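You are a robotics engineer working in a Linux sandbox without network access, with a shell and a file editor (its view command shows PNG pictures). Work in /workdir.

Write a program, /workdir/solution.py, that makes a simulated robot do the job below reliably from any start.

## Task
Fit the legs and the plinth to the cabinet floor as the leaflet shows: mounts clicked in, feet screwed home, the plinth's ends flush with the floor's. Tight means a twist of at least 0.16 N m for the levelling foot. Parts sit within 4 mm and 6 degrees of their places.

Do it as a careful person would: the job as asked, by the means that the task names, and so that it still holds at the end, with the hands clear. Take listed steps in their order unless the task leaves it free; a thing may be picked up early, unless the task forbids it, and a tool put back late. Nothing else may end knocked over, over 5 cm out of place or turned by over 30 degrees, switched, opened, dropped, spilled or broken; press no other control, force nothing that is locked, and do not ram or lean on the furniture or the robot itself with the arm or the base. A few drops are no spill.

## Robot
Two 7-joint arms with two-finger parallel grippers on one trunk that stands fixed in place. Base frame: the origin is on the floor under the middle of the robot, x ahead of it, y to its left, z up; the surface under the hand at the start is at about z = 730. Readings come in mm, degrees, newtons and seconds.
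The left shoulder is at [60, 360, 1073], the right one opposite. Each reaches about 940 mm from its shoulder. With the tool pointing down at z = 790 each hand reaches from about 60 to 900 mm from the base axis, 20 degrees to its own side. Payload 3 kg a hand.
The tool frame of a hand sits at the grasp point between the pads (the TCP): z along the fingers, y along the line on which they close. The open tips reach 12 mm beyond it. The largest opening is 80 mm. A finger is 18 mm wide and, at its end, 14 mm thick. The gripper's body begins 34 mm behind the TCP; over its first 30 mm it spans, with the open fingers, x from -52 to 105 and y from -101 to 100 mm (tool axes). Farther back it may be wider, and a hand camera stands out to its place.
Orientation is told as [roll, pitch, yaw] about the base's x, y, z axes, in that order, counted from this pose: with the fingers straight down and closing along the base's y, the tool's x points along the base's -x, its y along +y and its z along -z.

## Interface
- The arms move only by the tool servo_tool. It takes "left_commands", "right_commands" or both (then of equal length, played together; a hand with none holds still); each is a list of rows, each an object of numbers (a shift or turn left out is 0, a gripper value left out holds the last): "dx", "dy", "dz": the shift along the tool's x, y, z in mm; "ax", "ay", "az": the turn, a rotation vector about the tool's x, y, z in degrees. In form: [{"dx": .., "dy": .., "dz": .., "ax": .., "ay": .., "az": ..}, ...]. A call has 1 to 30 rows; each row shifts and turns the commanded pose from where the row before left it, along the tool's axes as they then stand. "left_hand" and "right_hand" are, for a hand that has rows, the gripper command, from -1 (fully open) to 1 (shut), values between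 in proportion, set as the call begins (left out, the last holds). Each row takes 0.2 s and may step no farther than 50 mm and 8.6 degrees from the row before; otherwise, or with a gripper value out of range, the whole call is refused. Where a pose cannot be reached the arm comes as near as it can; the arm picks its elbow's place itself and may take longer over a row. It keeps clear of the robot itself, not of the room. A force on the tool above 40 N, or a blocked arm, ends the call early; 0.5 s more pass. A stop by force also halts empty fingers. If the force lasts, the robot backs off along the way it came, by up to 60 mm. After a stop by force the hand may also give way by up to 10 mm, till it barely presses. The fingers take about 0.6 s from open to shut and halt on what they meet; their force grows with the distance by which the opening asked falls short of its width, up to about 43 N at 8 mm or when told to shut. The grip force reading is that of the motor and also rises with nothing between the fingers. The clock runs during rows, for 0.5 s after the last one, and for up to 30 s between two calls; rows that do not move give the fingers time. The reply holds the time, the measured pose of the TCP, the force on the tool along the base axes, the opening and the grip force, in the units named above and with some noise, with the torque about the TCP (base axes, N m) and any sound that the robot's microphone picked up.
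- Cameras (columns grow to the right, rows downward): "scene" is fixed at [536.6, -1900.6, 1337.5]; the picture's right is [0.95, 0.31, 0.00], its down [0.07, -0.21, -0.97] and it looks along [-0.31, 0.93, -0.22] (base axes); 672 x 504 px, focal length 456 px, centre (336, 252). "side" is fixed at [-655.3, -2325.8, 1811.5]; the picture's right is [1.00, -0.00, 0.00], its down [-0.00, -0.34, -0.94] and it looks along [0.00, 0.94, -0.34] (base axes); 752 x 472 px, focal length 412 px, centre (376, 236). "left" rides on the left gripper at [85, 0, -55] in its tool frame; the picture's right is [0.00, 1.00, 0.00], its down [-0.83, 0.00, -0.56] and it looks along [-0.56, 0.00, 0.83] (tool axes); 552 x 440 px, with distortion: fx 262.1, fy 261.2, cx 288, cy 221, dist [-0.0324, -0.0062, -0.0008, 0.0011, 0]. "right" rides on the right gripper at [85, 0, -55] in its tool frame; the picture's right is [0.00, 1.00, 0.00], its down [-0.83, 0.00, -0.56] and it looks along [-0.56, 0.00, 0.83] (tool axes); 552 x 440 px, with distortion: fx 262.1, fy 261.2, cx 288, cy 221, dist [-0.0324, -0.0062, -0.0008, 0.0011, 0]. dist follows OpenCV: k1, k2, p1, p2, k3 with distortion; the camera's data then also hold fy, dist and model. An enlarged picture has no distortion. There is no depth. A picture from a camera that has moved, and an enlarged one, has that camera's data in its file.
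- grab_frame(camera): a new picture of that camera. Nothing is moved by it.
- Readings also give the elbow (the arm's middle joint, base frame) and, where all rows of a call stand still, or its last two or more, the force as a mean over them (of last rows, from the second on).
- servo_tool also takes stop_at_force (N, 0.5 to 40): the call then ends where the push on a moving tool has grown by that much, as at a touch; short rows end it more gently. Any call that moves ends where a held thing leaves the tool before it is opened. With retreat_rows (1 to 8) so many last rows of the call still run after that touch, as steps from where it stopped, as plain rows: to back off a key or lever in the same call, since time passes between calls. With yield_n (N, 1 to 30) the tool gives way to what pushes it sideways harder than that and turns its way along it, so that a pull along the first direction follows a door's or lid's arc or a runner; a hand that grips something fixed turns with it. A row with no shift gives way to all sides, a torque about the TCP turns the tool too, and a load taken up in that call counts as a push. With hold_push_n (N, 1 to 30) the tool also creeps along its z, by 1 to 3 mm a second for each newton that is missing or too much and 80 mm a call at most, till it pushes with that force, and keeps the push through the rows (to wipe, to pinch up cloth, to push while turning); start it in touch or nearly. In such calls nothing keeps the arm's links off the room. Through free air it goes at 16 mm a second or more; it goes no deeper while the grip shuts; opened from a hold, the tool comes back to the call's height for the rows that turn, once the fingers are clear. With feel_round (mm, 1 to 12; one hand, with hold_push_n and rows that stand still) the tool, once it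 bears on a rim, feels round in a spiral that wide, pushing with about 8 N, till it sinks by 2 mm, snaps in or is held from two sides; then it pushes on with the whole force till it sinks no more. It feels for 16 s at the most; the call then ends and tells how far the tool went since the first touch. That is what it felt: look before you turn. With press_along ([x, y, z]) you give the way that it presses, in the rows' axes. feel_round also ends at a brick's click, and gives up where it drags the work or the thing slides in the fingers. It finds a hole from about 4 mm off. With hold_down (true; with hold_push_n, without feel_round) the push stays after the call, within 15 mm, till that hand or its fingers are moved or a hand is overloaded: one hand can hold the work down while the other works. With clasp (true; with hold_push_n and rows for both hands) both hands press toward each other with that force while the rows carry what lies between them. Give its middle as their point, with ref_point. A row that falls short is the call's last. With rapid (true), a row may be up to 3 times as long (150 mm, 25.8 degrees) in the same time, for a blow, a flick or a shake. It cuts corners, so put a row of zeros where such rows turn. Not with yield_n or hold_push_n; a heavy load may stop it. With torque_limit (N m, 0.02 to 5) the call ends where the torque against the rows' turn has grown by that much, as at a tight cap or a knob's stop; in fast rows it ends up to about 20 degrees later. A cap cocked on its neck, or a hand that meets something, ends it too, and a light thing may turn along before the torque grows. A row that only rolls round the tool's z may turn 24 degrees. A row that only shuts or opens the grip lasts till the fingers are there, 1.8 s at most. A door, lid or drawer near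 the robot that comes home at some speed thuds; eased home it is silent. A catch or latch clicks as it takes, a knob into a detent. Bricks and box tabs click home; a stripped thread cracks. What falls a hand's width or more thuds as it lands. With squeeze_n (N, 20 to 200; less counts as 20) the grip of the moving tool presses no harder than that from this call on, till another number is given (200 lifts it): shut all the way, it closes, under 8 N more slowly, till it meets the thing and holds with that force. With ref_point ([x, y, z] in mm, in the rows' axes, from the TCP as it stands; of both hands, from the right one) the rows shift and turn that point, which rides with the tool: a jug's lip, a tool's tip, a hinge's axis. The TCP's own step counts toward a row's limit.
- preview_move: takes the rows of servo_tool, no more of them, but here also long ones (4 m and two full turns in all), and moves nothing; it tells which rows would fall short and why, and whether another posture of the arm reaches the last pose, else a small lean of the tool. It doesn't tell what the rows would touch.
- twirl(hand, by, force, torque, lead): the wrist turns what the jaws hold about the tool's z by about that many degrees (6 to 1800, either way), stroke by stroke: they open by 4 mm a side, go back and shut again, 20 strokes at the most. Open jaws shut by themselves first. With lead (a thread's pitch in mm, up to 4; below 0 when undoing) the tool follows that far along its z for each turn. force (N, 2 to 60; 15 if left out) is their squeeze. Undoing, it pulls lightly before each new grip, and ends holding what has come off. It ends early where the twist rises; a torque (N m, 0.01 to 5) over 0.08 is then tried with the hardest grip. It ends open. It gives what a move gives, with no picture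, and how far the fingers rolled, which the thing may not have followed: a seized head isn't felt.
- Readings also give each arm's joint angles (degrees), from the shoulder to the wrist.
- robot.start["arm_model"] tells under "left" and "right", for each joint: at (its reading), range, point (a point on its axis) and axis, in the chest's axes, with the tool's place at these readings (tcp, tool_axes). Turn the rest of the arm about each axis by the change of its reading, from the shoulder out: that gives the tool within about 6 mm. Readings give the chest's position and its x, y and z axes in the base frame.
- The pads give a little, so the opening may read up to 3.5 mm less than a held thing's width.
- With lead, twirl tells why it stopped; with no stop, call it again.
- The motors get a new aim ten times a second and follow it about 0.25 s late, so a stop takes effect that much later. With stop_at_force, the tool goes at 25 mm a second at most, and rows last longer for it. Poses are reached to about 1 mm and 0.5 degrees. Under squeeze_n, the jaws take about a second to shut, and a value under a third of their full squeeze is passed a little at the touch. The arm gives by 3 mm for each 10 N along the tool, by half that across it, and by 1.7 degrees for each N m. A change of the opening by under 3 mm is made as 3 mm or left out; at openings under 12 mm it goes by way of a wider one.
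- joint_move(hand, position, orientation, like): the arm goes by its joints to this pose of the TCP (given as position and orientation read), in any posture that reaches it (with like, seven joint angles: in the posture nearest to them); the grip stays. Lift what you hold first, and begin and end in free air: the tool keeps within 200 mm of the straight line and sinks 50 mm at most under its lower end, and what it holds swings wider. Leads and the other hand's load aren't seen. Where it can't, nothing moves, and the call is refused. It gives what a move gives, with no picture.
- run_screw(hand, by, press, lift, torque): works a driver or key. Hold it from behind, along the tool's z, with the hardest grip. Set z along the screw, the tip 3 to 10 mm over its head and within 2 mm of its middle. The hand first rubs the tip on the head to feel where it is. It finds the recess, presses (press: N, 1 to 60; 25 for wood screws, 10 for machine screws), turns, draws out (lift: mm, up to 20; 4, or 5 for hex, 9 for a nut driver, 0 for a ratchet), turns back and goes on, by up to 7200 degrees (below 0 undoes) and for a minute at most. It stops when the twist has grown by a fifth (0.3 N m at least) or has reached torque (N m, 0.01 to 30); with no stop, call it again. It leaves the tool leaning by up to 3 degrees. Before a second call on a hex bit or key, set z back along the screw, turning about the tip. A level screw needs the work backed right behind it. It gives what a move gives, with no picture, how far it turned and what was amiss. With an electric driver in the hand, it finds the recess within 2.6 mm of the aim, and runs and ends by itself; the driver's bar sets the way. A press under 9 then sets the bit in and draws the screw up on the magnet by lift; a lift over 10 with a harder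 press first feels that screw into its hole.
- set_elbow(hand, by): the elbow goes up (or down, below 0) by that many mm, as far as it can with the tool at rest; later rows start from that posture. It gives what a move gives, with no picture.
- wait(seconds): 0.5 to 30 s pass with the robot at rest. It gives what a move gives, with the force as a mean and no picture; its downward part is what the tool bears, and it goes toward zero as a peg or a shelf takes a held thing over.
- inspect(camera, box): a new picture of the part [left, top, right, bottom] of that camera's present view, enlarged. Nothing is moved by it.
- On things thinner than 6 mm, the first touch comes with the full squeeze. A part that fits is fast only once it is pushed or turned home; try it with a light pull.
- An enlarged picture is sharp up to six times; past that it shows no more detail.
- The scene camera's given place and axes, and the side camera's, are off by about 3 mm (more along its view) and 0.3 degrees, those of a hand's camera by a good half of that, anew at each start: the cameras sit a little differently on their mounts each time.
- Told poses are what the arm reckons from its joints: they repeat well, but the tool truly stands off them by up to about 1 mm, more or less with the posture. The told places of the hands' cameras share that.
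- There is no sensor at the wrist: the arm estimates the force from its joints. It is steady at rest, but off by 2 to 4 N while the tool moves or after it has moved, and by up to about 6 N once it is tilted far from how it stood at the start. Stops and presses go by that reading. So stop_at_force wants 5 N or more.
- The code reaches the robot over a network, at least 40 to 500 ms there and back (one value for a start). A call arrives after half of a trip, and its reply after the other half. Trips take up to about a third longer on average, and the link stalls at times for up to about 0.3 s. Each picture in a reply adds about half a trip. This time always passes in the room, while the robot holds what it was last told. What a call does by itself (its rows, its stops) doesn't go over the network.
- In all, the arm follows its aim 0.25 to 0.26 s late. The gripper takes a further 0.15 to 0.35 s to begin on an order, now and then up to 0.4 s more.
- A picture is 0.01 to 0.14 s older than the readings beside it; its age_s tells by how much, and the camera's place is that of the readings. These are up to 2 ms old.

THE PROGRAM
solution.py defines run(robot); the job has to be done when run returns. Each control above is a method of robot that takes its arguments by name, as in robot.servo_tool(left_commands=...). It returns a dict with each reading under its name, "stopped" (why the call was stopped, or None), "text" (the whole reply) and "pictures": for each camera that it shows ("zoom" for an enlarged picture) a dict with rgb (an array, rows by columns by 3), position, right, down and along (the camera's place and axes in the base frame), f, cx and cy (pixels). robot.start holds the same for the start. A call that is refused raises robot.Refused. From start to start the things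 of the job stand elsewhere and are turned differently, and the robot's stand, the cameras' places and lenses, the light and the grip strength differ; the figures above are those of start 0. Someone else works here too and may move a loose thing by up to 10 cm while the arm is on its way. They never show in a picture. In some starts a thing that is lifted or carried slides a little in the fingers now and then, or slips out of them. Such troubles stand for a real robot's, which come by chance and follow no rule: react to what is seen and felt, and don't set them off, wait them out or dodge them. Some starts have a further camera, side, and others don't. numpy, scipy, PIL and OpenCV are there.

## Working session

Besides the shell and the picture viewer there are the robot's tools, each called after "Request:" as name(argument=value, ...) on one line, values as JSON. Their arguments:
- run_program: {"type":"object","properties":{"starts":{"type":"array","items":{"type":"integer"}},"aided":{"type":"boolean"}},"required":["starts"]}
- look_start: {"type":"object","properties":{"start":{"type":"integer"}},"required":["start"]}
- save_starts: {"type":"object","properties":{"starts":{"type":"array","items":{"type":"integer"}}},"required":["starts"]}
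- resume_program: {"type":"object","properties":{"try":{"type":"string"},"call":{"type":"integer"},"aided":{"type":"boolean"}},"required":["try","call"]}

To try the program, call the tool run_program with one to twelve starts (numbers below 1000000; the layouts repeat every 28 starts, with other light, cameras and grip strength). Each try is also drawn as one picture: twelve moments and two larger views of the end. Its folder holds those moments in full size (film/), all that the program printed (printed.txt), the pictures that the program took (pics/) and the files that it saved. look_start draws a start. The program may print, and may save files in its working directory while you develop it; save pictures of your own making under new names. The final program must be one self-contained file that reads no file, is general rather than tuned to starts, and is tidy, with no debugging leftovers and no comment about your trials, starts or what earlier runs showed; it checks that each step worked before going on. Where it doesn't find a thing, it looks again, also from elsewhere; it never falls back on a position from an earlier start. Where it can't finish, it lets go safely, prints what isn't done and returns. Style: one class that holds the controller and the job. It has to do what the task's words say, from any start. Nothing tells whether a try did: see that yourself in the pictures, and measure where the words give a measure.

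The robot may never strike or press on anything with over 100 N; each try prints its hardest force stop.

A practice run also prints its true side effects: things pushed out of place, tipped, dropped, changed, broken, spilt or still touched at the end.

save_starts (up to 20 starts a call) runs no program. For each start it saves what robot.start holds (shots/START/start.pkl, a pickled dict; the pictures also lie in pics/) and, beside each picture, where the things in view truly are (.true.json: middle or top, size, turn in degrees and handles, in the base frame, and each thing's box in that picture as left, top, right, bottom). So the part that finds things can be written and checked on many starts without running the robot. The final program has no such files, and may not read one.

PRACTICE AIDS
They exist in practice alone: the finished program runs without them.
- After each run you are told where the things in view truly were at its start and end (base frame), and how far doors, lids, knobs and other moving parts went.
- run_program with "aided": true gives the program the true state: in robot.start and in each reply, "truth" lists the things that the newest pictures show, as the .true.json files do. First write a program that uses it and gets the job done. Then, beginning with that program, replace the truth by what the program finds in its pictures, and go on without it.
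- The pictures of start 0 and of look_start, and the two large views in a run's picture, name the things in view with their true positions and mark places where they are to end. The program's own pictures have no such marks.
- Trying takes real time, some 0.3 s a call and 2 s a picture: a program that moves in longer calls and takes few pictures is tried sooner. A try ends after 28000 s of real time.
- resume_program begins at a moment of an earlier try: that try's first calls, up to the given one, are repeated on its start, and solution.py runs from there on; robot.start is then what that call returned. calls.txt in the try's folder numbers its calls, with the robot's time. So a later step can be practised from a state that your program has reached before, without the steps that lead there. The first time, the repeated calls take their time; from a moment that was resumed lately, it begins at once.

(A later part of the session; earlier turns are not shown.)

Request:
run_program(starts=[14,42,70,1,2,3,6,9,12,19,21,24], aided=true)

```text
start 14: the program ran to its end; ended at 2039 s after 914 calls; force stops 0; side effects: none; picture: runs/060_start14/film.png
truly, at the start (base frame, mm): cabinet leg middle [415.0, -342.0, 769.0], turned -85.0 degrees; cabinet leg middle [456.0, -74.0, 769.0], turned 29.0 degrees; cabinet leg middle [725.0, -450.0, 769.0], turned -31.0 degrees; cabinet leg middle [728.0, -227.0, 745.0], turned -89.0 degrees; plinth clip middle [461.0, 299.0, 747.0], turned -163.0 degrees; plinth clip middle [551.0, 156.0, 747.0], turned 120.0 degrees; plinth board middle [785.0, -49.0, 778.0], turned -93.0 degrees; leg mount middle [568.0, 319.0, 747.0], turned -173.0 degrees; levelling foot middle [883.0, -122.0, 744.0], turned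 174.0 degrees; leg mount middle [434.0, 204.0, 747.0], turned -152.0 degrees; levelling foot middle [472.0, -267.0, 744.0], turned -38.0 degrees; leg mount middle [633.0, 415.0, 747.0], turned 80.0 degrees; levelling foot middle [492.0, -467.0, 744.0], turned -79.0 degrees; leg mount middle [785.0, 179.0, 754.0], turned -91.0 degrees; levelling foot middle [818.0, -311.0, 746.0], turned 57.0 degrees; leg board middle [661.0, -325.0, 740.0], turned -90.0 degrees
truly, at the end (base frame, mm): cabinet leg middle [596.0, -162.0, 798.0], turned -91.0 degrees; cabinet leg middle [691.0, 62.0, 798.0], turned 89.0 degrees; cabinet leg middle [691.0, -162.0, 798.0], turned 1.0 degrees; cabinet leg middle [596.0, 62.0, 798.0], turned 0.0 degrees; plinth clip middle [582.0, 62.0, 776.0], turned -90.0 degrees; plinth clip middle [582.0, -162.0, 776.0], turned -91.0 degrees; plinth board middle [467.0, -48.0, 746.0], turned -79.0 degrees; leg mount middle [691.0, 62.0, 763.0], turned -90.0 degrees; levelling foot middle [596.0, -162.0, 838.0], turned 141.0 degrees; leg mount middle [691.0, -162.0, 763.0], turned 90.0 degrees; levelling foot middle [691.0, 62.0, 838.0], turned -22.0 degrees; leg mount middle [596.0, 62.0, 763.0], turned 90.0 degrees; levelling foot middle [691.0, -162.0, 838.0], turned -26.0 degrees; leg mount middle [596.0, -162.0, 763.0], turned -91.0 degrees; levelling foot middle [596.0, 62.0, 838.0], turned 0.0 degrees; leg board middle [661.0, -325.0, 740.0], turned -90.0 degrees
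truly, parts that move: way bar (green end pushed in: it drives in; red: o slides from -5 (shut) to 5 (open) mm: 5 at the start, 5 to 5 on the way, 5 at the end
[1562] DROP 10 at [617. -51. 950.]
[2039] stop 'given up'

start 42: the program ran to its end; ended at 2294 s after 967 calls; force stops 0; side effects: none; picture: runs/060_start42/film.png
truly, at the start (base frame, mm): cabinet leg middle [415.0, -342.0, 769.0], turned -85.0 degrees; cabinet leg middle [456.0, -74.0, 769.0], turned 29.0 degrees; cabinet leg middle [725.0, -450.0, 769.0], turned -31.0 degrees; cabinet leg middle [728.0, -227.0, 745.0], turned -89.0 degrees; plinth clip middle [461.0, 299.0, 747.0], turned -163.0 degrees; plinth clip middle [551.0, 156.0, 747.0], turned 120.0 degrees; plinth board middle [785.0, -49.0, 778.0], turned -93.0 degrees; leg mount middle [568.0, 319.0, 747.0], turned -173.0 degrees; levelling foot middle [883.0, -122.0, 744.0], turned 174.0 degrees; leg mount middle [434.0, 204.0, 747.0], turned -152.0 degrees; levelling foot middle [472.0, -267.0, 744.0], turned -38.0 degrees; leg mount middle [633.0, 415.0, 747.0], turned 80.0 degrees; levelling foot middle [492.0, -467.0, 744.0], turned -79.0 degrees; leg mount middle [785.0, 179.0, 754.0], turned -91.0 degrees; levelling foot middle [818.0, -311.0, 746.0], turned 57.0 degrees; cabinet floor middle [636.0, -50.0, 747.0], turned -90.0 degrees
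truly, at the end (base frame, mm): cabinet leg middle [596.0, -162.0, 798.0], turned 1.0 degrees; cabinet leg middle [691.0, 62.0, 798.0], turned 92.0 degrees; cabinet leg middle [691.0, -163.0, 798.0], turned 2.0 degrees; cabinet leg middle [597.0, 62.0, 798.0], turned 0.0 degrees; plinth clip middle [582.0, 62.0, 776.0], turned -90.0 degrees; plinth clip middle [582.0, -162.0, 776.0], turned -90.0 degrees; plinth board middle [557.0, -34.0, 809.0], turned -94.0 degrees; leg mount middle [691.0, 62.0, 763.0], turned -90.0 degrees; levelling foot middle [691.0, 62.0, 838.0], turned 168.0 degrees; leg mount middle [691.0, -163.0, 763.0], turned 90.0 degrees; levelling foot middle [599.0, 62.0, 838.0], turned -15.0 degrees; leg mount middle [596.0, 62.0, 763.0], turned 90.0 degrees; levelling foot middle [596.0, -162.0, 838.0], turned -40.0 degrees; leg mount middle [596.0, -162.0, 763.0], turned -90.0 degrees; levelling foot middle [691.0, -163.0, 838.0], turned -57.0 degrees; electric cross screwdriver middle [641.0, 614.0, 889.0], turned 0.0 degrees
truly, parts that move: way bar (green end pushed in: it drives in; red: o slides from -5 (shut) to 5 (open) mm: 5 at the start, 5 to 5 on the way, 5 at the end
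[1779] DROP 10 at [615. -48. 950.]
[2293] stop 'given up'

start 70: the program ran to its end; ended at 2001 s after 946 calls; force stops 0; side effects: none; picture: runs/060_start70/film.png
truly, at the start (base frame, mm): cabinet leg middle [415.0, -342.0, 769.0], turned -85.0 degrees; cabinet leg middle [456.0, -74.0, 769.0], turned 29.0 degrees; cabinet leg middle [725.0, -450.0, 769.0], turned -31.0 degrees; cabinet leg middle [728.0, -227.0, 745.0], turned -89.0 degrees; plinth clip middle [461.0, 299.0, 747.0], turned -163.0 degrees; plinth clip middle [551.0, 156.0, 747.0], turned 120.0 degrees; plinth board middle [785.0, -49.0, 778.0], turned -93.0 degrees; leg mount middle [568.0, 319.0, 747.0], turned -173.0 degrees; levelling foot middle [883.0, -122.0, 744.0], turned 174.0 degrees; leg mount middle [434.0, 204.0, 747.0], turned -152.0 degrees; levelling foot middle [472.0, -267.0, 744.0], turned -38.0 degrees; leg mount middle [633.0, 415.0, 747.0], turned 80.0 degrees; levelling foot middle [492.0, -467.0, 744.0], turned -79.0 degrees; leg mount middle [785.0, 179.0, 754.0], turned -91.0 degrees; levelling foot middle [818.0, -311.0, 746.0], turned 57.0 degrees; cabinet floor middle [636.0, -50.0, 747.0], turned -90.0 degrees
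truly, at the end (base frame, mm): cabinet leg middle [596.0, -162.0, 798.0], turned -89.0 degrees; cabinet leg middle [692.0, 62.0, 798.0], turned 90.0 degrees; cabinet leg middle [691.0, -162.0, 798.0], turned 0.0 degrees; cabinet leg middle [596.0, 62.0, 798.0], turned -90.0 degrees; plinth clip middle [583.0, 62.0, 776.0], turned -90.0 degrees; plinth clip middle [582.0, -162.0, 776.0], turned -90.0 degrees; plinth board middle [628.0, -48.0, 798.0], turned -90.0 degrees; leg mount middle [691.0, 62.0, 763.0], turned -90.0 degrees; levelling foot middle [596.0, 62.0, 838.0], turned 54.0 degrees; leg mount middle [691.0, -162.0, 763.0], turned 90.0 degrees; levelling foot middle [692.0, 62.0, 838.0], turned -18.0 degrees; leg mount middle [596.0, 62.0, 763.0], turned 90.0 degrees; levelling foot middle [691.0, -162.0, 838.0], turned -46.0 degrees; leg mount middle [596.0, -162.0, 763.0], turned -90.0 degrees; levelling foot middle [596.0, -162.0, 838.0], turned 11.0 degrees; electric cross screwdriver middle [641.0, 614.0, 889.0], turned 0.0 degrees
truly, parts that move: way bar (green end pushed in: it drives in; red: o slides from -5 (shut) to 5 (open) mm: 5 at the start, 5 to 5 on the way, 5 at the end
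[1548] DROP 8 at [673. -49. 950.]
[2001] stop 'given up'

start 1: the program ran to its end; ended at 1568 s after 677 calls; force stops 0; side effects: none; picture: runs/060_start1/film.png
truly, at the start (base frame, mm): cabinet leg middle [775.0, -479.0, 769.0], turned 139.0 degrees; cabinet leg middle [438.0, -285.0, 769.0], turned 27.0 degrees; cabinet leg middle [542.0, -320.0, 769.0], turned 35.0 degrees; cabinet leg middle [921.0, -235.0, 769.0], turned -113.0 degrees; plinth clip middle [499.0, 206.0, 747.0], turned 68.0 degrees; plinth clip middle [486.0, 112.0, 747.0], turned 95.0 degrees; plinth board middle [817.0, -113.0, 778.0], turned -89.0 degrees; leg mount middle [739.0, 228.0, 754.0], turned -91.0 degrees; levelling foot middle [596.0, -505.0, 744.0], turned -37.0 degrees; leg mount middle [684.0, 98.0, 748.0], turned 110.0 degrees; levelling foot middle [517.0, -111.0, 744.0], turned 35.0 degrees; leg mount middle [662.0, 358.0, 747.0], turned -150.0 degrees; levelling foot middle [496.0, -212.0, 744.0], turned 91.0 degrees; leg mount middle [821.0, 138.0, 754.0], turned -91.0 degrees; levelling foot middle [485.0, -428.0, 744.0], turned -102.0 degrees; mount board middle [780.0, 183.0, 739.0], turned -91.0 degrees
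truly, at the end (base frame, mm): cabinet leg middle [741.0, -212.0, 798.0], turned -180.0 degrees; cabinet leg middle [647.0, 12.0, 798.0], turned 91.0 degrees; cabinet leg middle [646.0, -212.0, 798.0], turned 91.0 degrees; cabinet leg middle [742.0, 12.0, 798.0], turned -178.0 degrees; plinth clip middle [633.0, -212.0, 776.0], turned -90.0 degrees; plinth clip middle [633.0, 12.0, 776.0], turned -90.0 degrees; plinth board middle [609.0, -100.0, 804.0], turned -90.0 degrees; leg mount middle [647.0, 12.0, 763.0], turned -90.0 degrees; levelling foot middle [742.0, 12.0, 838.0], turned 23.0 degrees; leg mount middle [741.0, -212.0, 763.0], turned -90.0 degrees; levelling foot middle [647.0, 12.0, 838.0], turned 47.0 degrees; leg mount middle [742.0, 12.0, 763.0], turned -90.0 degrees; levelling foot middle [646.0, -212.0, 838.0], turned 93.0 degrees; leg mount middle [646.0, -212.0, 763.0], turned -90.0 degrees; levelling foot middle [741.0, -212.0, 838.0], turned -88.0 degrees; cabinet floor middle [686.0, -100.0, 747.0], turned -90.0 degrees
truly, parts that move: way bar (green end pushed in: it drives in; red: o slides from -5 (shut) to 5 (open) mm: 5 at the start, 5 to 5 on the way, 5 at the end
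[1359] DROP 3 at [ 819. -114.  924.]
[1568] Done.

start 2: the program ran to its end; ended at 2798 s after 1647 calls; force stops 0; side effects: none; picture: runs/060_start2/film.png
truly, at the start (base frame, mm): cabinet leg middle [322.0, -127.0, 769.0], turned 15.0 degrees; cabinet leg middle [854.0, -138.0, 769.0], turned 37.0 degrees; cabinet leg middle [575.0, -411.0, 769.0], turned 171.0 degrees; cabinet leg middle [800.0, -171.0, 769.0], turned -97.0 degrees; plinth clip middle [606.0, 497.0, 747.0], turned 115.0 degrees; plinth clip middle [444.0, 407.0, 747.0], turned -171.0 degrees; plinth board middle [721.0, 63.0, 778.0], turned -93.0 degrees; leg mount middle [567.0, 270.0, 748.0], turned 88.0 degrees; levelling foot middle [395.0, -255.0, 744.0], turned -70.0 degrees; leg mount middle [365.0, 145.0, 747.0], turned 90.0 degrees; levelling foot middle [378.0, 62.0, 744.0], turned 60.0 degrees; leg mount middle [332.0, 295.0, 747.0], turned -132.0 degrees; levelling foot middle [841.0, 0.0, 744.0], turned 81.0 degrees; leg mount middle [703.0, 291.0, 754.0], turned -90.0 degrees; levelling foot middle [420.0, -40.0, 744.0], turned -171.0 degrees; leg board middle [611.0, -225.0, 740.0], turned -90.0 degrees
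truly, at the end (base frame, mm): cabinet leg middle [274.0, -195.0, 745.0], turned -35.0 degrees; cabinet leg middle [546.0, -62.0, 798.0], turned 90.0 degrees; cabinet leg middle [640.0, 162.0, 798.0], turned -90.0 degrees; cabinet leg middle [641.0, -62.0, 798.0], turned -90.0 degrees; plinth clip middle [532.0, -62.0, 776.0], turned -90.0 degrees; plinth clip middle [532.0, 162.0, 776.0], turned -90.0 degrees; plinth board middle [721.0, 63.0, 778.0], turned -93.0 degrees; leg mount middle [641.0, 162.0, 763.0], turned -90.0 degrees; levelling foot middle [395.0, -255.0, 744.0], turned -70.0 degrees; leg mount middle [641.0, -62.0, 763.0], turned -90.0 degrees; levelling foot middle [378.0, 62.0, 744.0], turned 60.0 degrees; leg mount middle [546.0, 162.0, 763.0], turned -90.0 degrees; levelling foot middle [387.0, 172.0, 745.0], turned 143.0 degrees; leg mount middle [546.0, -62.0, 763.0], turned -90.0 degrees; levelling foot middle [420.0, -40.0, 744.0], turned -171.0 degrees; electric cross screwdriver middle [591.0, 714.0, 889.0], turned 0.0 degrees
[2798] Not done: leg, foot, foot, foot, foot, plinth

start 3: the program ran to its end; ended at 1888 s after 887 calls; force stops 0; side effects: none; picture: runs/060_start3/film.png
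truly, at the start (base frame, mm): cabinet leg middle [444.0, -265.0, 769.0], turned -155.0 degrees; cabinet leg middle [707.0, -507.0, 769.0], turned 142.0 degrees; cabinet leg middle [905.0, -192.0, 769.0], turned 94.0 degrees; cabinet leg middle [761.0, -365.0, 775.0], turned -90.0 degrees; plinth clip middle [476.0, 190.0, 747.0], turned -168.0 degrees; plinth clip middle [449.0, 10.0, 747.0], turned 177.0 degrees; plinth board middle [776.0, -63.0, 778.0], turned -91.0 degrees; leg mount middle [793.0, 210.0, 748.0], turned -90.0 degrees; levelling foot middle [445.0, -108.0, 744.0], turned 158.0 degrees; leg mount middle [587.0, 397.0, 747.0], turned 174.0 degrees; levelling foot middle [421.0, -413.0, 744.0], turned 110.0 degrees; leg mount middle [707.0, 414.0, 747.0], turned -10.0 degrees; levelling foot middle [575.0, -470.0, 744.0], turned -151.0 degrees; leg mount middle [896.0, -87.0, 747.0], turned 180.0 degrees; levelling foot middle [916.0, -271.0, 744.0], turned 100.0 degrees; leg board middle [661.0, -325.0, 740.0], turned -90.0 degrees
truly, at the end (base frame, mm): cabinet leg middle [596.0, 62.0, 798.0], turned -179.0 degrees; cabinet leg middle [692.0, -162.0, 798.0], turned 180.0 degrees; cabinet leg middle [597.0, -162.0, 798.0], turned 178.0 degrees; cabinet leg middle [691.0, 62.0, 798.0], turned 2.0 degrees; plinth clip middle [583.0, 62.0, 776.0], turned -90.0 degrees; plinth clip middle [582.0, -162.0, 776.0], turned -90.0 degrees; plinth board middle [559.0, -50.0, 804.0], turned -90.0 degrees; leg mount middle [596.0, 62.0, 763.0], turned -90.0 degrees; levelling foot middle [691.0, 62.0, 838.0], turned 163.0 degrees; leg mount middle [692.0, 62.0, 763.0], turned -89.0 degrees; levelling foot middle [596.0, 62.0, 838.0], turned 163.0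 degrees; leg mount middle [692.0, -162.0, 763.0], turned -90.0 degrees; levelling foot middle [692.0, -162.0, 838.0], turned -104.0 degrees; leg mount middle [596.0, -162.0, 763.0], turned 90.0 degrees; levelling foot middle [597.0, -162.0, 838.0], turned -160.0 degrees; cabinet floor middle [637.0, -50.0, 747.0], turned -90.0 degrees
truly, parts that move: way bar (green end pushed in: it drives in; red: o slides from -5 (shut) to 5 (open) mm: 5 at the start, 5 to 5 on the way, 5 at the end
[1698] DROP 8 at [667. -58. 950.]
[1888] Done.

start 6: the program ran to its end; ended at 2347 s after 1114 calls; force stops 0; side effects: none; picture: runs/060_start6/film.png
truly, at the start (base frame, mm): cabinet leg middle [595.0, -454.0, 769.0], turned 97.0 degrees; cabinet leg middle [700.0, -481.0, 769.0], turned -108.0 degrees; cabinet leg middle [459.0, -155.0, 769.0], turned -5.0 degrees; cabinet leg middle [856.0, -152.0, 769.0], turned -169.0 degrees; plinth clip middle [566.0, 311.0, 747.0], turned -80.0 degrees; plinth clip middle [466.0, 100.0, 747.0], turned 51.0 degrees; plinth board middle [775.0, -76.0, 778.0], turned -94.0 degrees; leg mount middle [389.0, 215.0, 747.0], turned -76.0 degrees; levelling foot middle [448.0, 6.0, 744.0], turned 91.0 degrees; leg mount middle [570.0, 184.0, 747.0], turned -110.0 degrees; levelling foot middle [873.0, -302.0, 744.0], turned 120.0 degrees; leg mount middle [466.0, 307.0, 747.0], turned 121.0 degrees; levelling foot middle [392.0, -378.0, 744.0], turned -34.0 degrees; leg mount middle [736.0, 402.0, 747.0], turned 99.0 degrees; levelling foot middle [416.0, -228.0, 744.0], turned -60.0 degrees; leg board middle [661.0, -325.0, 740.0], turned -90.0 degrees
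truly, at the end (base frame, mm): cabinet leg middle [594.0, -162.0, 798.0], turned 180.0 degrees; cabinet leg middle [691.0, -162.0, 798.0], turned 0.0 degrees; cabinet leg middle [691.0, 62.0, 798.0], turned 1.0 degrees; cabinet leg middle [597.0, 62.0, 798.0], turned -179.0 degrees; plinth clip middle [583.0, 62.0, 776.0], turned -89.0 degrees; plinth clip middle [582.0, -162.0, 776.0], turned -90.0 degrees; plinth board middle [639.0, -82.0, 793.0], turned -91.0 degrees; leg mount middle [691.0, 62.0, 763.0], turned -90.0 degrees; levelling foot middle [691.0, -162.0, 838.0], turned 99.0 degrees; leg mount middle [691.0, -162.0, 763.0], turned 90.0 degrees; levelling foot middle [592.0, -162.0, 839.0], turned 62.0 degrees; leg mount middle [596.0, -162.0, 763.0], turned 90.0 degrees; levelling foot middle [597.0, 62.0, 838.0], turned -51.0 degrees; leg mount middle [596.0, 62.0, 763.0], turned 91.0 degrees; levelling foot middle [691.0, 62.0, 838.0], turned -58.0 degrees; electric cross screwdriver middle [641.0, 614.0, 889.0], turned 0.0 degrees
[1890] DROP 7 at [693. -74. 950.]
[2347] stop 'given up'

start 9: the program ran to its end; ended at 1324 s after 609 calls; force stops 0; side effects: none; picture: runs/060_start9/film.png
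truly, at the start (base frame, mm): cabinet leg middle [387.0, -123.0, 769.0], turned -6.0 degrees; cabinet leg middle [686.0, -450.0, 769.0], turned 85.0 degrees; cabinet leg middle [514.0, -435.0, 769.0], turned -114.0 degrees; cabinet leg middle [665.0, -233.0, 769.0], turned -51.0 degrees; plinth clip middle [442.0, 100.0, 747.0], turned 47.0 degrees; plinth clip middle [416.0, 3.0, 747.0], turned 156.0 degrees; plinth board middle [736.0, -21.0, 778.0], turned -84.0 degrees; levelling foot middle [335.0, -218.0, 744.0], turned -93.0 degrees; leg mount middle [727.0, 367.0, 747.0], turned 92.0 degrees; levelling foot middle [511.0, -284.0, 751.0], turned 31.0 degrees; leg mount middle [465.0, 282.0, 747.0], turned 11.0 degrees; levelling foot middle [386.0, -446.0, 744.0], turned 46.0 degrees; leg mount middle [528.0, 386.0, 747.0], turned -59.0 degrees; levelling foot middle [810.0, -410.0, 744.0], turned 160.0 degrees; cabinet floor middle [586.0, -50.0, 747.0], turned -90.0 degrees; leg board middle [611.0, -325.0, 740.0], turned -90.0 degrees
truly, at the end (base frame, mm): cabinet leg middle [547.0, 62.0, 798.0], turned 1.0 degrees; cabinet leg middle [546.0, -162.0, 798.0], turned 180.0 degrees; cabinet leg middle [641.0, -162.0, 798.0], turned -89.0 degrees; cabinet leg middle [642.0, 62.0, 798.0], turned 1.0 degrees; plinth clip middle [532.0, -162.0, 776.0], turned -90.0 degrees; plinth clip middle [533.0, 62.0, 776.0], turned -90.0 degrees; plinth board middle [508.0, -57.0, 804.0], turned -90.0 degrees; leg mount middle [546.0, 62.0, 763.0], turned -90.0 degrees; levelling foot middle [546.0, -162.0, 838.0], turned -89.0 degrees; leg mount middle [641.0, 62.0, 763.0], turned 90.0 degrees; levelling foot middle [642.0, 62.0, 838.0], turned 29.0 degrees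; leg mount middle [641.0, -162.0, 763.0], turned 90.0 degrees; levelling foot middle [547.0, 62.0, 838.0], turned 93.0 degrees; leg mount middle [546.0, -162.0, 763.0], turned -91.0 degrees; levelling foot middle [641.0, -162.0, 838.0], turned -171.0 degrees; cabinet floor middle [586.0, -50.0, 747.0], turned -90.0 degrees
truly, parts that move: way bar (green end pushed in: it drives in; red: o slides from -5 (shut) to 5 (open) mm: 5 at the start, 5 to 5 on the way, 5 at the end
[1191] DROP 0 at [508. -55. 948.]
[1324] Done.

start 12: the program ran to its end; ended at 1999 s after 886 calls; force stops 0; side effects: none; picture: runs/060_start12/film.png
truly, at the start (base frame, mm): cabinet leg middle [779.0, -266.0, 769.0], turned 180.0 degrees; cabinet leg middle [356.0, -301.0, 769.0], turned -179.0 degrees; cabinet leg middle [711.0, -285.0, 775.0], turned -90.0 degrees; cabinet leg middle [802.0, -96.0, 769.0], turned -90.0 degrees; plinth clip middle [510.0, 240.0, 747.0], turned 22.0 degrees; plinth clip middle [297.0, 269.0, 747.0], turned -19.0 degrees; plinth board middle [726.0, -74.0, 778.0], turned -89.0 degrees; leg mount middle [350.0, 8.0, 747.0], turned -127.0 degrees; levelling foot middle [850.0, -288.0, 744.0], turned -128.0 degrees; leg mount middle [836.0, -23.0, 747.0], turned 134.0 degrees; levelling foot middle [581.0, -461.0, 744.0], turned 85.0 degrees; leg mount middle [519.0, 328.0, 747.0], turned -166.0 degrees; levelling foot middle [356.0, -95.0, 744.0], turned -17.0 degrees; leg mount middle [428.0, 119.0, 747.0], turned -117.0 degrees; levelling foot middle [912.0, -131.0, 744.0], turned 116.0 degrees; mount board middle [661.0, 235.0, 739.0], turned -90.0 degrees
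truly, at the end (base frame, mm): cabinet leg middle [641.0, 62.0, 798.0], turned -88.0 degrees; cabinet leg middle [546.0, 62.0, 798.0], turned -180.0 degrees; cabinet leg middle [641.0, -162.0, 798.0], turned -90.0 degrees; cabinet leg middle [546.0, -162.0, 798.0], turned -2.0 degrees; plinth clip middle [532.0, -162.0, 776.0], turned -90.0 degrees; plinth clip middle [532.0, 62.0, 776.0], turned -90.0 degrees; plinth board middle [429.0, -38.0, 735.0], turned -94.0 degrees; leg mount middle [641.0, 62.0, 763.0], turned 90.0 degrees; levelling foot middle [546.0, 62.0, 838.0], turned -93.0 degrees; leg mount middle [546.0, -162.0, 763.0], turned -90.0 degrees; levelling foot middle [641.0, -162.0, 838.0], turned 142.0 degrees; leg mount middle [546.0, 62.0, 763.0], turned -90.0 degrees; levelling foot middle [641.0, 62.0, 838.0], turned -11.0 degrees; leg mount middle [641.0, -162.0, 763.0], turned 90.0 degrees; levelling foot middle [546.0, -162.0, 838.0], turned -140.0 degrees; electric cross screwdriver middle [591.0, 614.0, 889.0], turned 0.0 degrees
[1504] DROP 0 at [510. -52. 950.]
[1998] stop 'given up'

start 19: the program ran to its end; ended at 1687 s after 787 calls; force stops 0; side effects: none; picture: runs/060_start19/film.png
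truly, at the start (base frame, mm): cabinet leg middle [762.0, -457.0, 769.0], turned -37.0 degrees; cabinet leg middle [834.0, -228.0, 769.0], turned 154.0 degrees; cabinet leg middle [682.0, -467.0, 769.0], turned 89.0 degrees; cabinet leg middle [929.0, -307.0, 769.0], turned 162.0 degrees; plinth clip middle [594.0, 296.0, 747.0], turned -177.0 degrees; plinth clip middle [485.0, 113.0, 747.0], turned 90.0 degrees; plinth board middle [838.0, -35.0, 778.0], turned -81.0 degrees; leg mount middle [599.0, 186.0, 747.0], turned 16.0 degrees; levelling foot middle [464.0, -235.0, 744.0], turned 168.0 degrees; leg mount middle [439.0, 4.0, 747.0], turned 1.0 degrees; levelling foot middle [526.0, -452.0, 744.0], turned 65.0 degrees; leg mount middle [575.0, 420.0, 747.0], turned -43.0 degrees; levelling foot middle [821.0, -387.0, 744.0], turned -15.0 degrees; leg mount middle [773.0, 187.0, 754.0], turned -83.0 degrees; levelling foot middle [463.0, -111.0, 744.0], turned -105.0 degrees; mount board middle [726.0, 226.0, 739.0], turned -83.0 degrees
truly, at the end (base frame, mm): cabinet leg middle [691.0, -162.0, 798.0], turned 1.0 degrees; cabinet leg middle [595.0, 63.0, 798.0], turned -180.0 degrees; cabinet leg middle [691.0, 62.0, 798.0], turned -179.0 degrees; cabinet leg middle [594.0, -162.0, 798.0], turned -89.0 degrees; plinth clip middle [582.0, 62.0, 776.0], turned -90.0 degrees; plinth clip middle [582.0, -162.0, 776.0], turned -89.0 degrees; plinth board middle [637.0, -49.0, 792.0], turned -90.0 degrees; leg mount middle [596.0, -162.0, 763.0], turned -89.0 degrees; levelling foot middle [691.0, 62.0, 838.0], turned -177.0 degrees; leg mount middle [691.0, -162.0, 763.0], turned -89.0 degrees; levelling foot middle [691.0, -162.0, 838.0], turned 62.0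 degrees; leg mount middle [691.0, 62.0, 763.0], turned -90.0 degrees; levelling foot middle [593.0, 63.0, 838.0], turned 34.0 degrees; leg mount middle [596.0, 62.0, 763.0], turned -90.0 degrees; levelling foot middle [593.0, -162.0, 839.0], turned -115.0 degrees; leg board middle [661.0, -325.0, 740.0], turned -90.0 degrees
truly, parts that move: way bar (green end pushed in: it drives in; red: o slides from -5 (shut) to 5 (open) mm: 5 at the start, 5 to 5 on the way, 5 at the end
[1251] DROP 9 at [676.  22. 950.]
[1687] stop 'given up'

start 21: the program ran to its end; ended at 1704 s after 808 calls; force stops 0; side effects: none; picture: runs/060_start21/film.png
truly, at the start (base frame, mm): cabinet leg middle [831.0, -275.0, 769.0], turned -26.0 degrees; cabinet leg middle [811.0, -213.0, 769.0], turned -92.0 degrees; cabinet leg middle [822.0, -126.0, 769.0], turned 31.0 degrees; cabinet leg middle [782.0, -360.0, 769.0], turned 137.0 degrees; plinth clip middle [519.0, 303.0, 747.0], turned 163.0 degrees; plinth clip middle [411.0, 312.0, 747.0], turned 153.0 degrees; plinth board middle [723.0, -7.0, 778.0], turned -92.0 degrees; leg mount middle [396.0, 30.0, 747.0], turned 172.0 degrees; levelling foot middle [378.0, -301.0, 744.0], turned -24.0 degrees; leg mount middle [353.0, 207.0, 747.0], turned -72.0 degrees; levelling foot middle [563.0, -373.0, 746.0], turned 9.0 degrees; leg mount middle [656.0, 439.0, 747.0], turned 117.0 degrees; levelling foot middle [616.0, -456.0, 744.0], turned -146.0 degrees; leg mount middle [858.0, 5.0, 747.0], turned -173.0 degrees; levelling foot middle [350.0, -153.0, 744.0], turned -59.0 degrees; cabinet floor middle [586.0, 0.0, 747.0], turned -90.0 degrees
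truly, at the end (base frame, mm): cabinet leg middle [546.0, -113.0, 798.0], turned 0.0 degrees; cabinet leg middle [641.0, 112.0, 798.0], turned -89.0 degrees; cabinet leg middle [546.0, 112.0, 798.0], turned 90.0 degrees; cabinet leg middle [641.0, -112.0, 798.0], turned -179.0 degrees; plinth clip middle [532.0, -112.0, 776.0], turned -90.0 degrees; plinth clip middle [533.0, 112.0, 776.0], turned -90.0 degrees; plinth board middle [404.0, 26.0, 735.0], turned -81.0 degrees; leg mount middle [641.0, -112.0, 763.0], turned 90.0 degrees; levelling foot middle [546.0, -113.0, 838.0], turned 8.0 degrees; leg mount middle [546.0, 112.0, 763.0], turned -90.0 degrees; levelling foot middle [546.0, 112.0, 838.0], turned 179.0 degrees; leg mount middle [546.0, -112.0, 763.0], turned 90.0 degrees; levelling foot middle [641.0, -112.0, 838.0], turned -109.0 degrees; leg mount middle [641.0, 112.0, 763.0], turned -89.0 degrees; levelling foot middle [641.0, 112.0, 838.0], turned -44.0 degrees; electric cross screwdriver middle [591.0, 664.0, 889.0], turned 0.0 degrees
[1264] DROP 11 at [535.   2. 950.]
[1704] stop 'given up'

start 24: the program ran to its end; ended at 2004 s after 859 calls; force stops 0; side effects: none; picture: runs/060_start24/film.png
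truly, at the start (base frame, mm): cabinet leg middle [806.0, -304.0, 769.0], turned 19.0 degrees; cabinet leg middle [841.0, -182.0, 769.0], turned -129.0 degrees; cabinet leg middle [871.0, 14.0, 769.0], turned -108.0 degrees; cabinet leg middle [713.0, -367.0, 769.0], turned 111.0 degrees; plinth clip middle [406.0, 476.0, 747.0], turned -24.0 degrees; plinth clip middle [528.0, 297.0, 747.0], turned 10.0 degrees; plinth board middle [736.0, 33.0, 778.0], turned -98.0 degrees; leg mount middle [867.0, 96.0, 747.0], turned -79.0 degrees; levelling foot middle [587.0, -407.0, 744.0], turned 168.0 degrees; leg mount middle [404.0, 255.0, 747.0], turned 117.0 degrees; levelling foot middle [443.0, 52.0, 744.0], turned 133.0 degrees; leg mount middle [644.0, 503.0, 747.0], turned -123.0 degrees; levelling foot middle [408.0, -105.0, 744.0], turned 10.0 degrees; leg mount middle [713.0, 268.0, 754.0], turned -96.0 degrees; levelling foot middle [408.0, -182.0, 744.0], turned -162.0 degrees; leg board middle [611.0, -225.0, 740.0], turned -90.0 degrees
truly, at the end (base frame, mm): cabinet leg middle [641.0, -62.0, 798.0], turned 90.0 degrees; cabinet leg middle [546.0, 162.0, 798.0], turned 1.0 degrees; cabinet leg middle [546.0, -62.0, 798.0], turned -89.0 degrees; cabinet leg middle [641.0, 162.0, 798.0], turned -180.0 degrees; plinth clip middle [532.0, 162.0, 776.0], turned -90.0 degrees; plinth clip middle [532.0, -62.0, 776.0], turned -90.0 degrees; plinth board middle [721.0, 39.0, 760.0], turned -81.0 degrees; leg mount middle [641.0, -62.0, 763.0], turned 90.0 degrees; levelling foot middle [641.0, -62.0, 838.0], turned -144.0 degrees; leg mount middle [546.0, 162.0, 763.0], turned 90.0 degrees; levelling foot middle [641.0, 162.0, 838.0], turned 136.0 degrees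; leg mount middle [641.0, 162.0, 763.0], turned -90.0 degrees; levelling foot middle [546.0, -62.0, 838.0], turned 16.0 degrees; leg mount middle [546.0, -62.0, 763.0], turned -90.0 degrees; levelling foot middle [546.0, 162.0, 838.0], turned -119.0 degrees; electric cross screwdriver middle [591.0, 714.0, 889.0], turned 0.0 degrees
truly, parts that move: way bar (green end pushed in: it drives in; red: o slides from -5 (shut) to 5 (open) mm: 5 at the start, 5 to 5 on the way, 5 at the end; electric cross screwdriver shaft turns from 0 (shut) to 360 (open) degrees: 0 at the start, 0 to 0 on the way, 0 at the end
[1509] DROP 5 at [709.  38. 950.]
[2003] stop 'given up'
```

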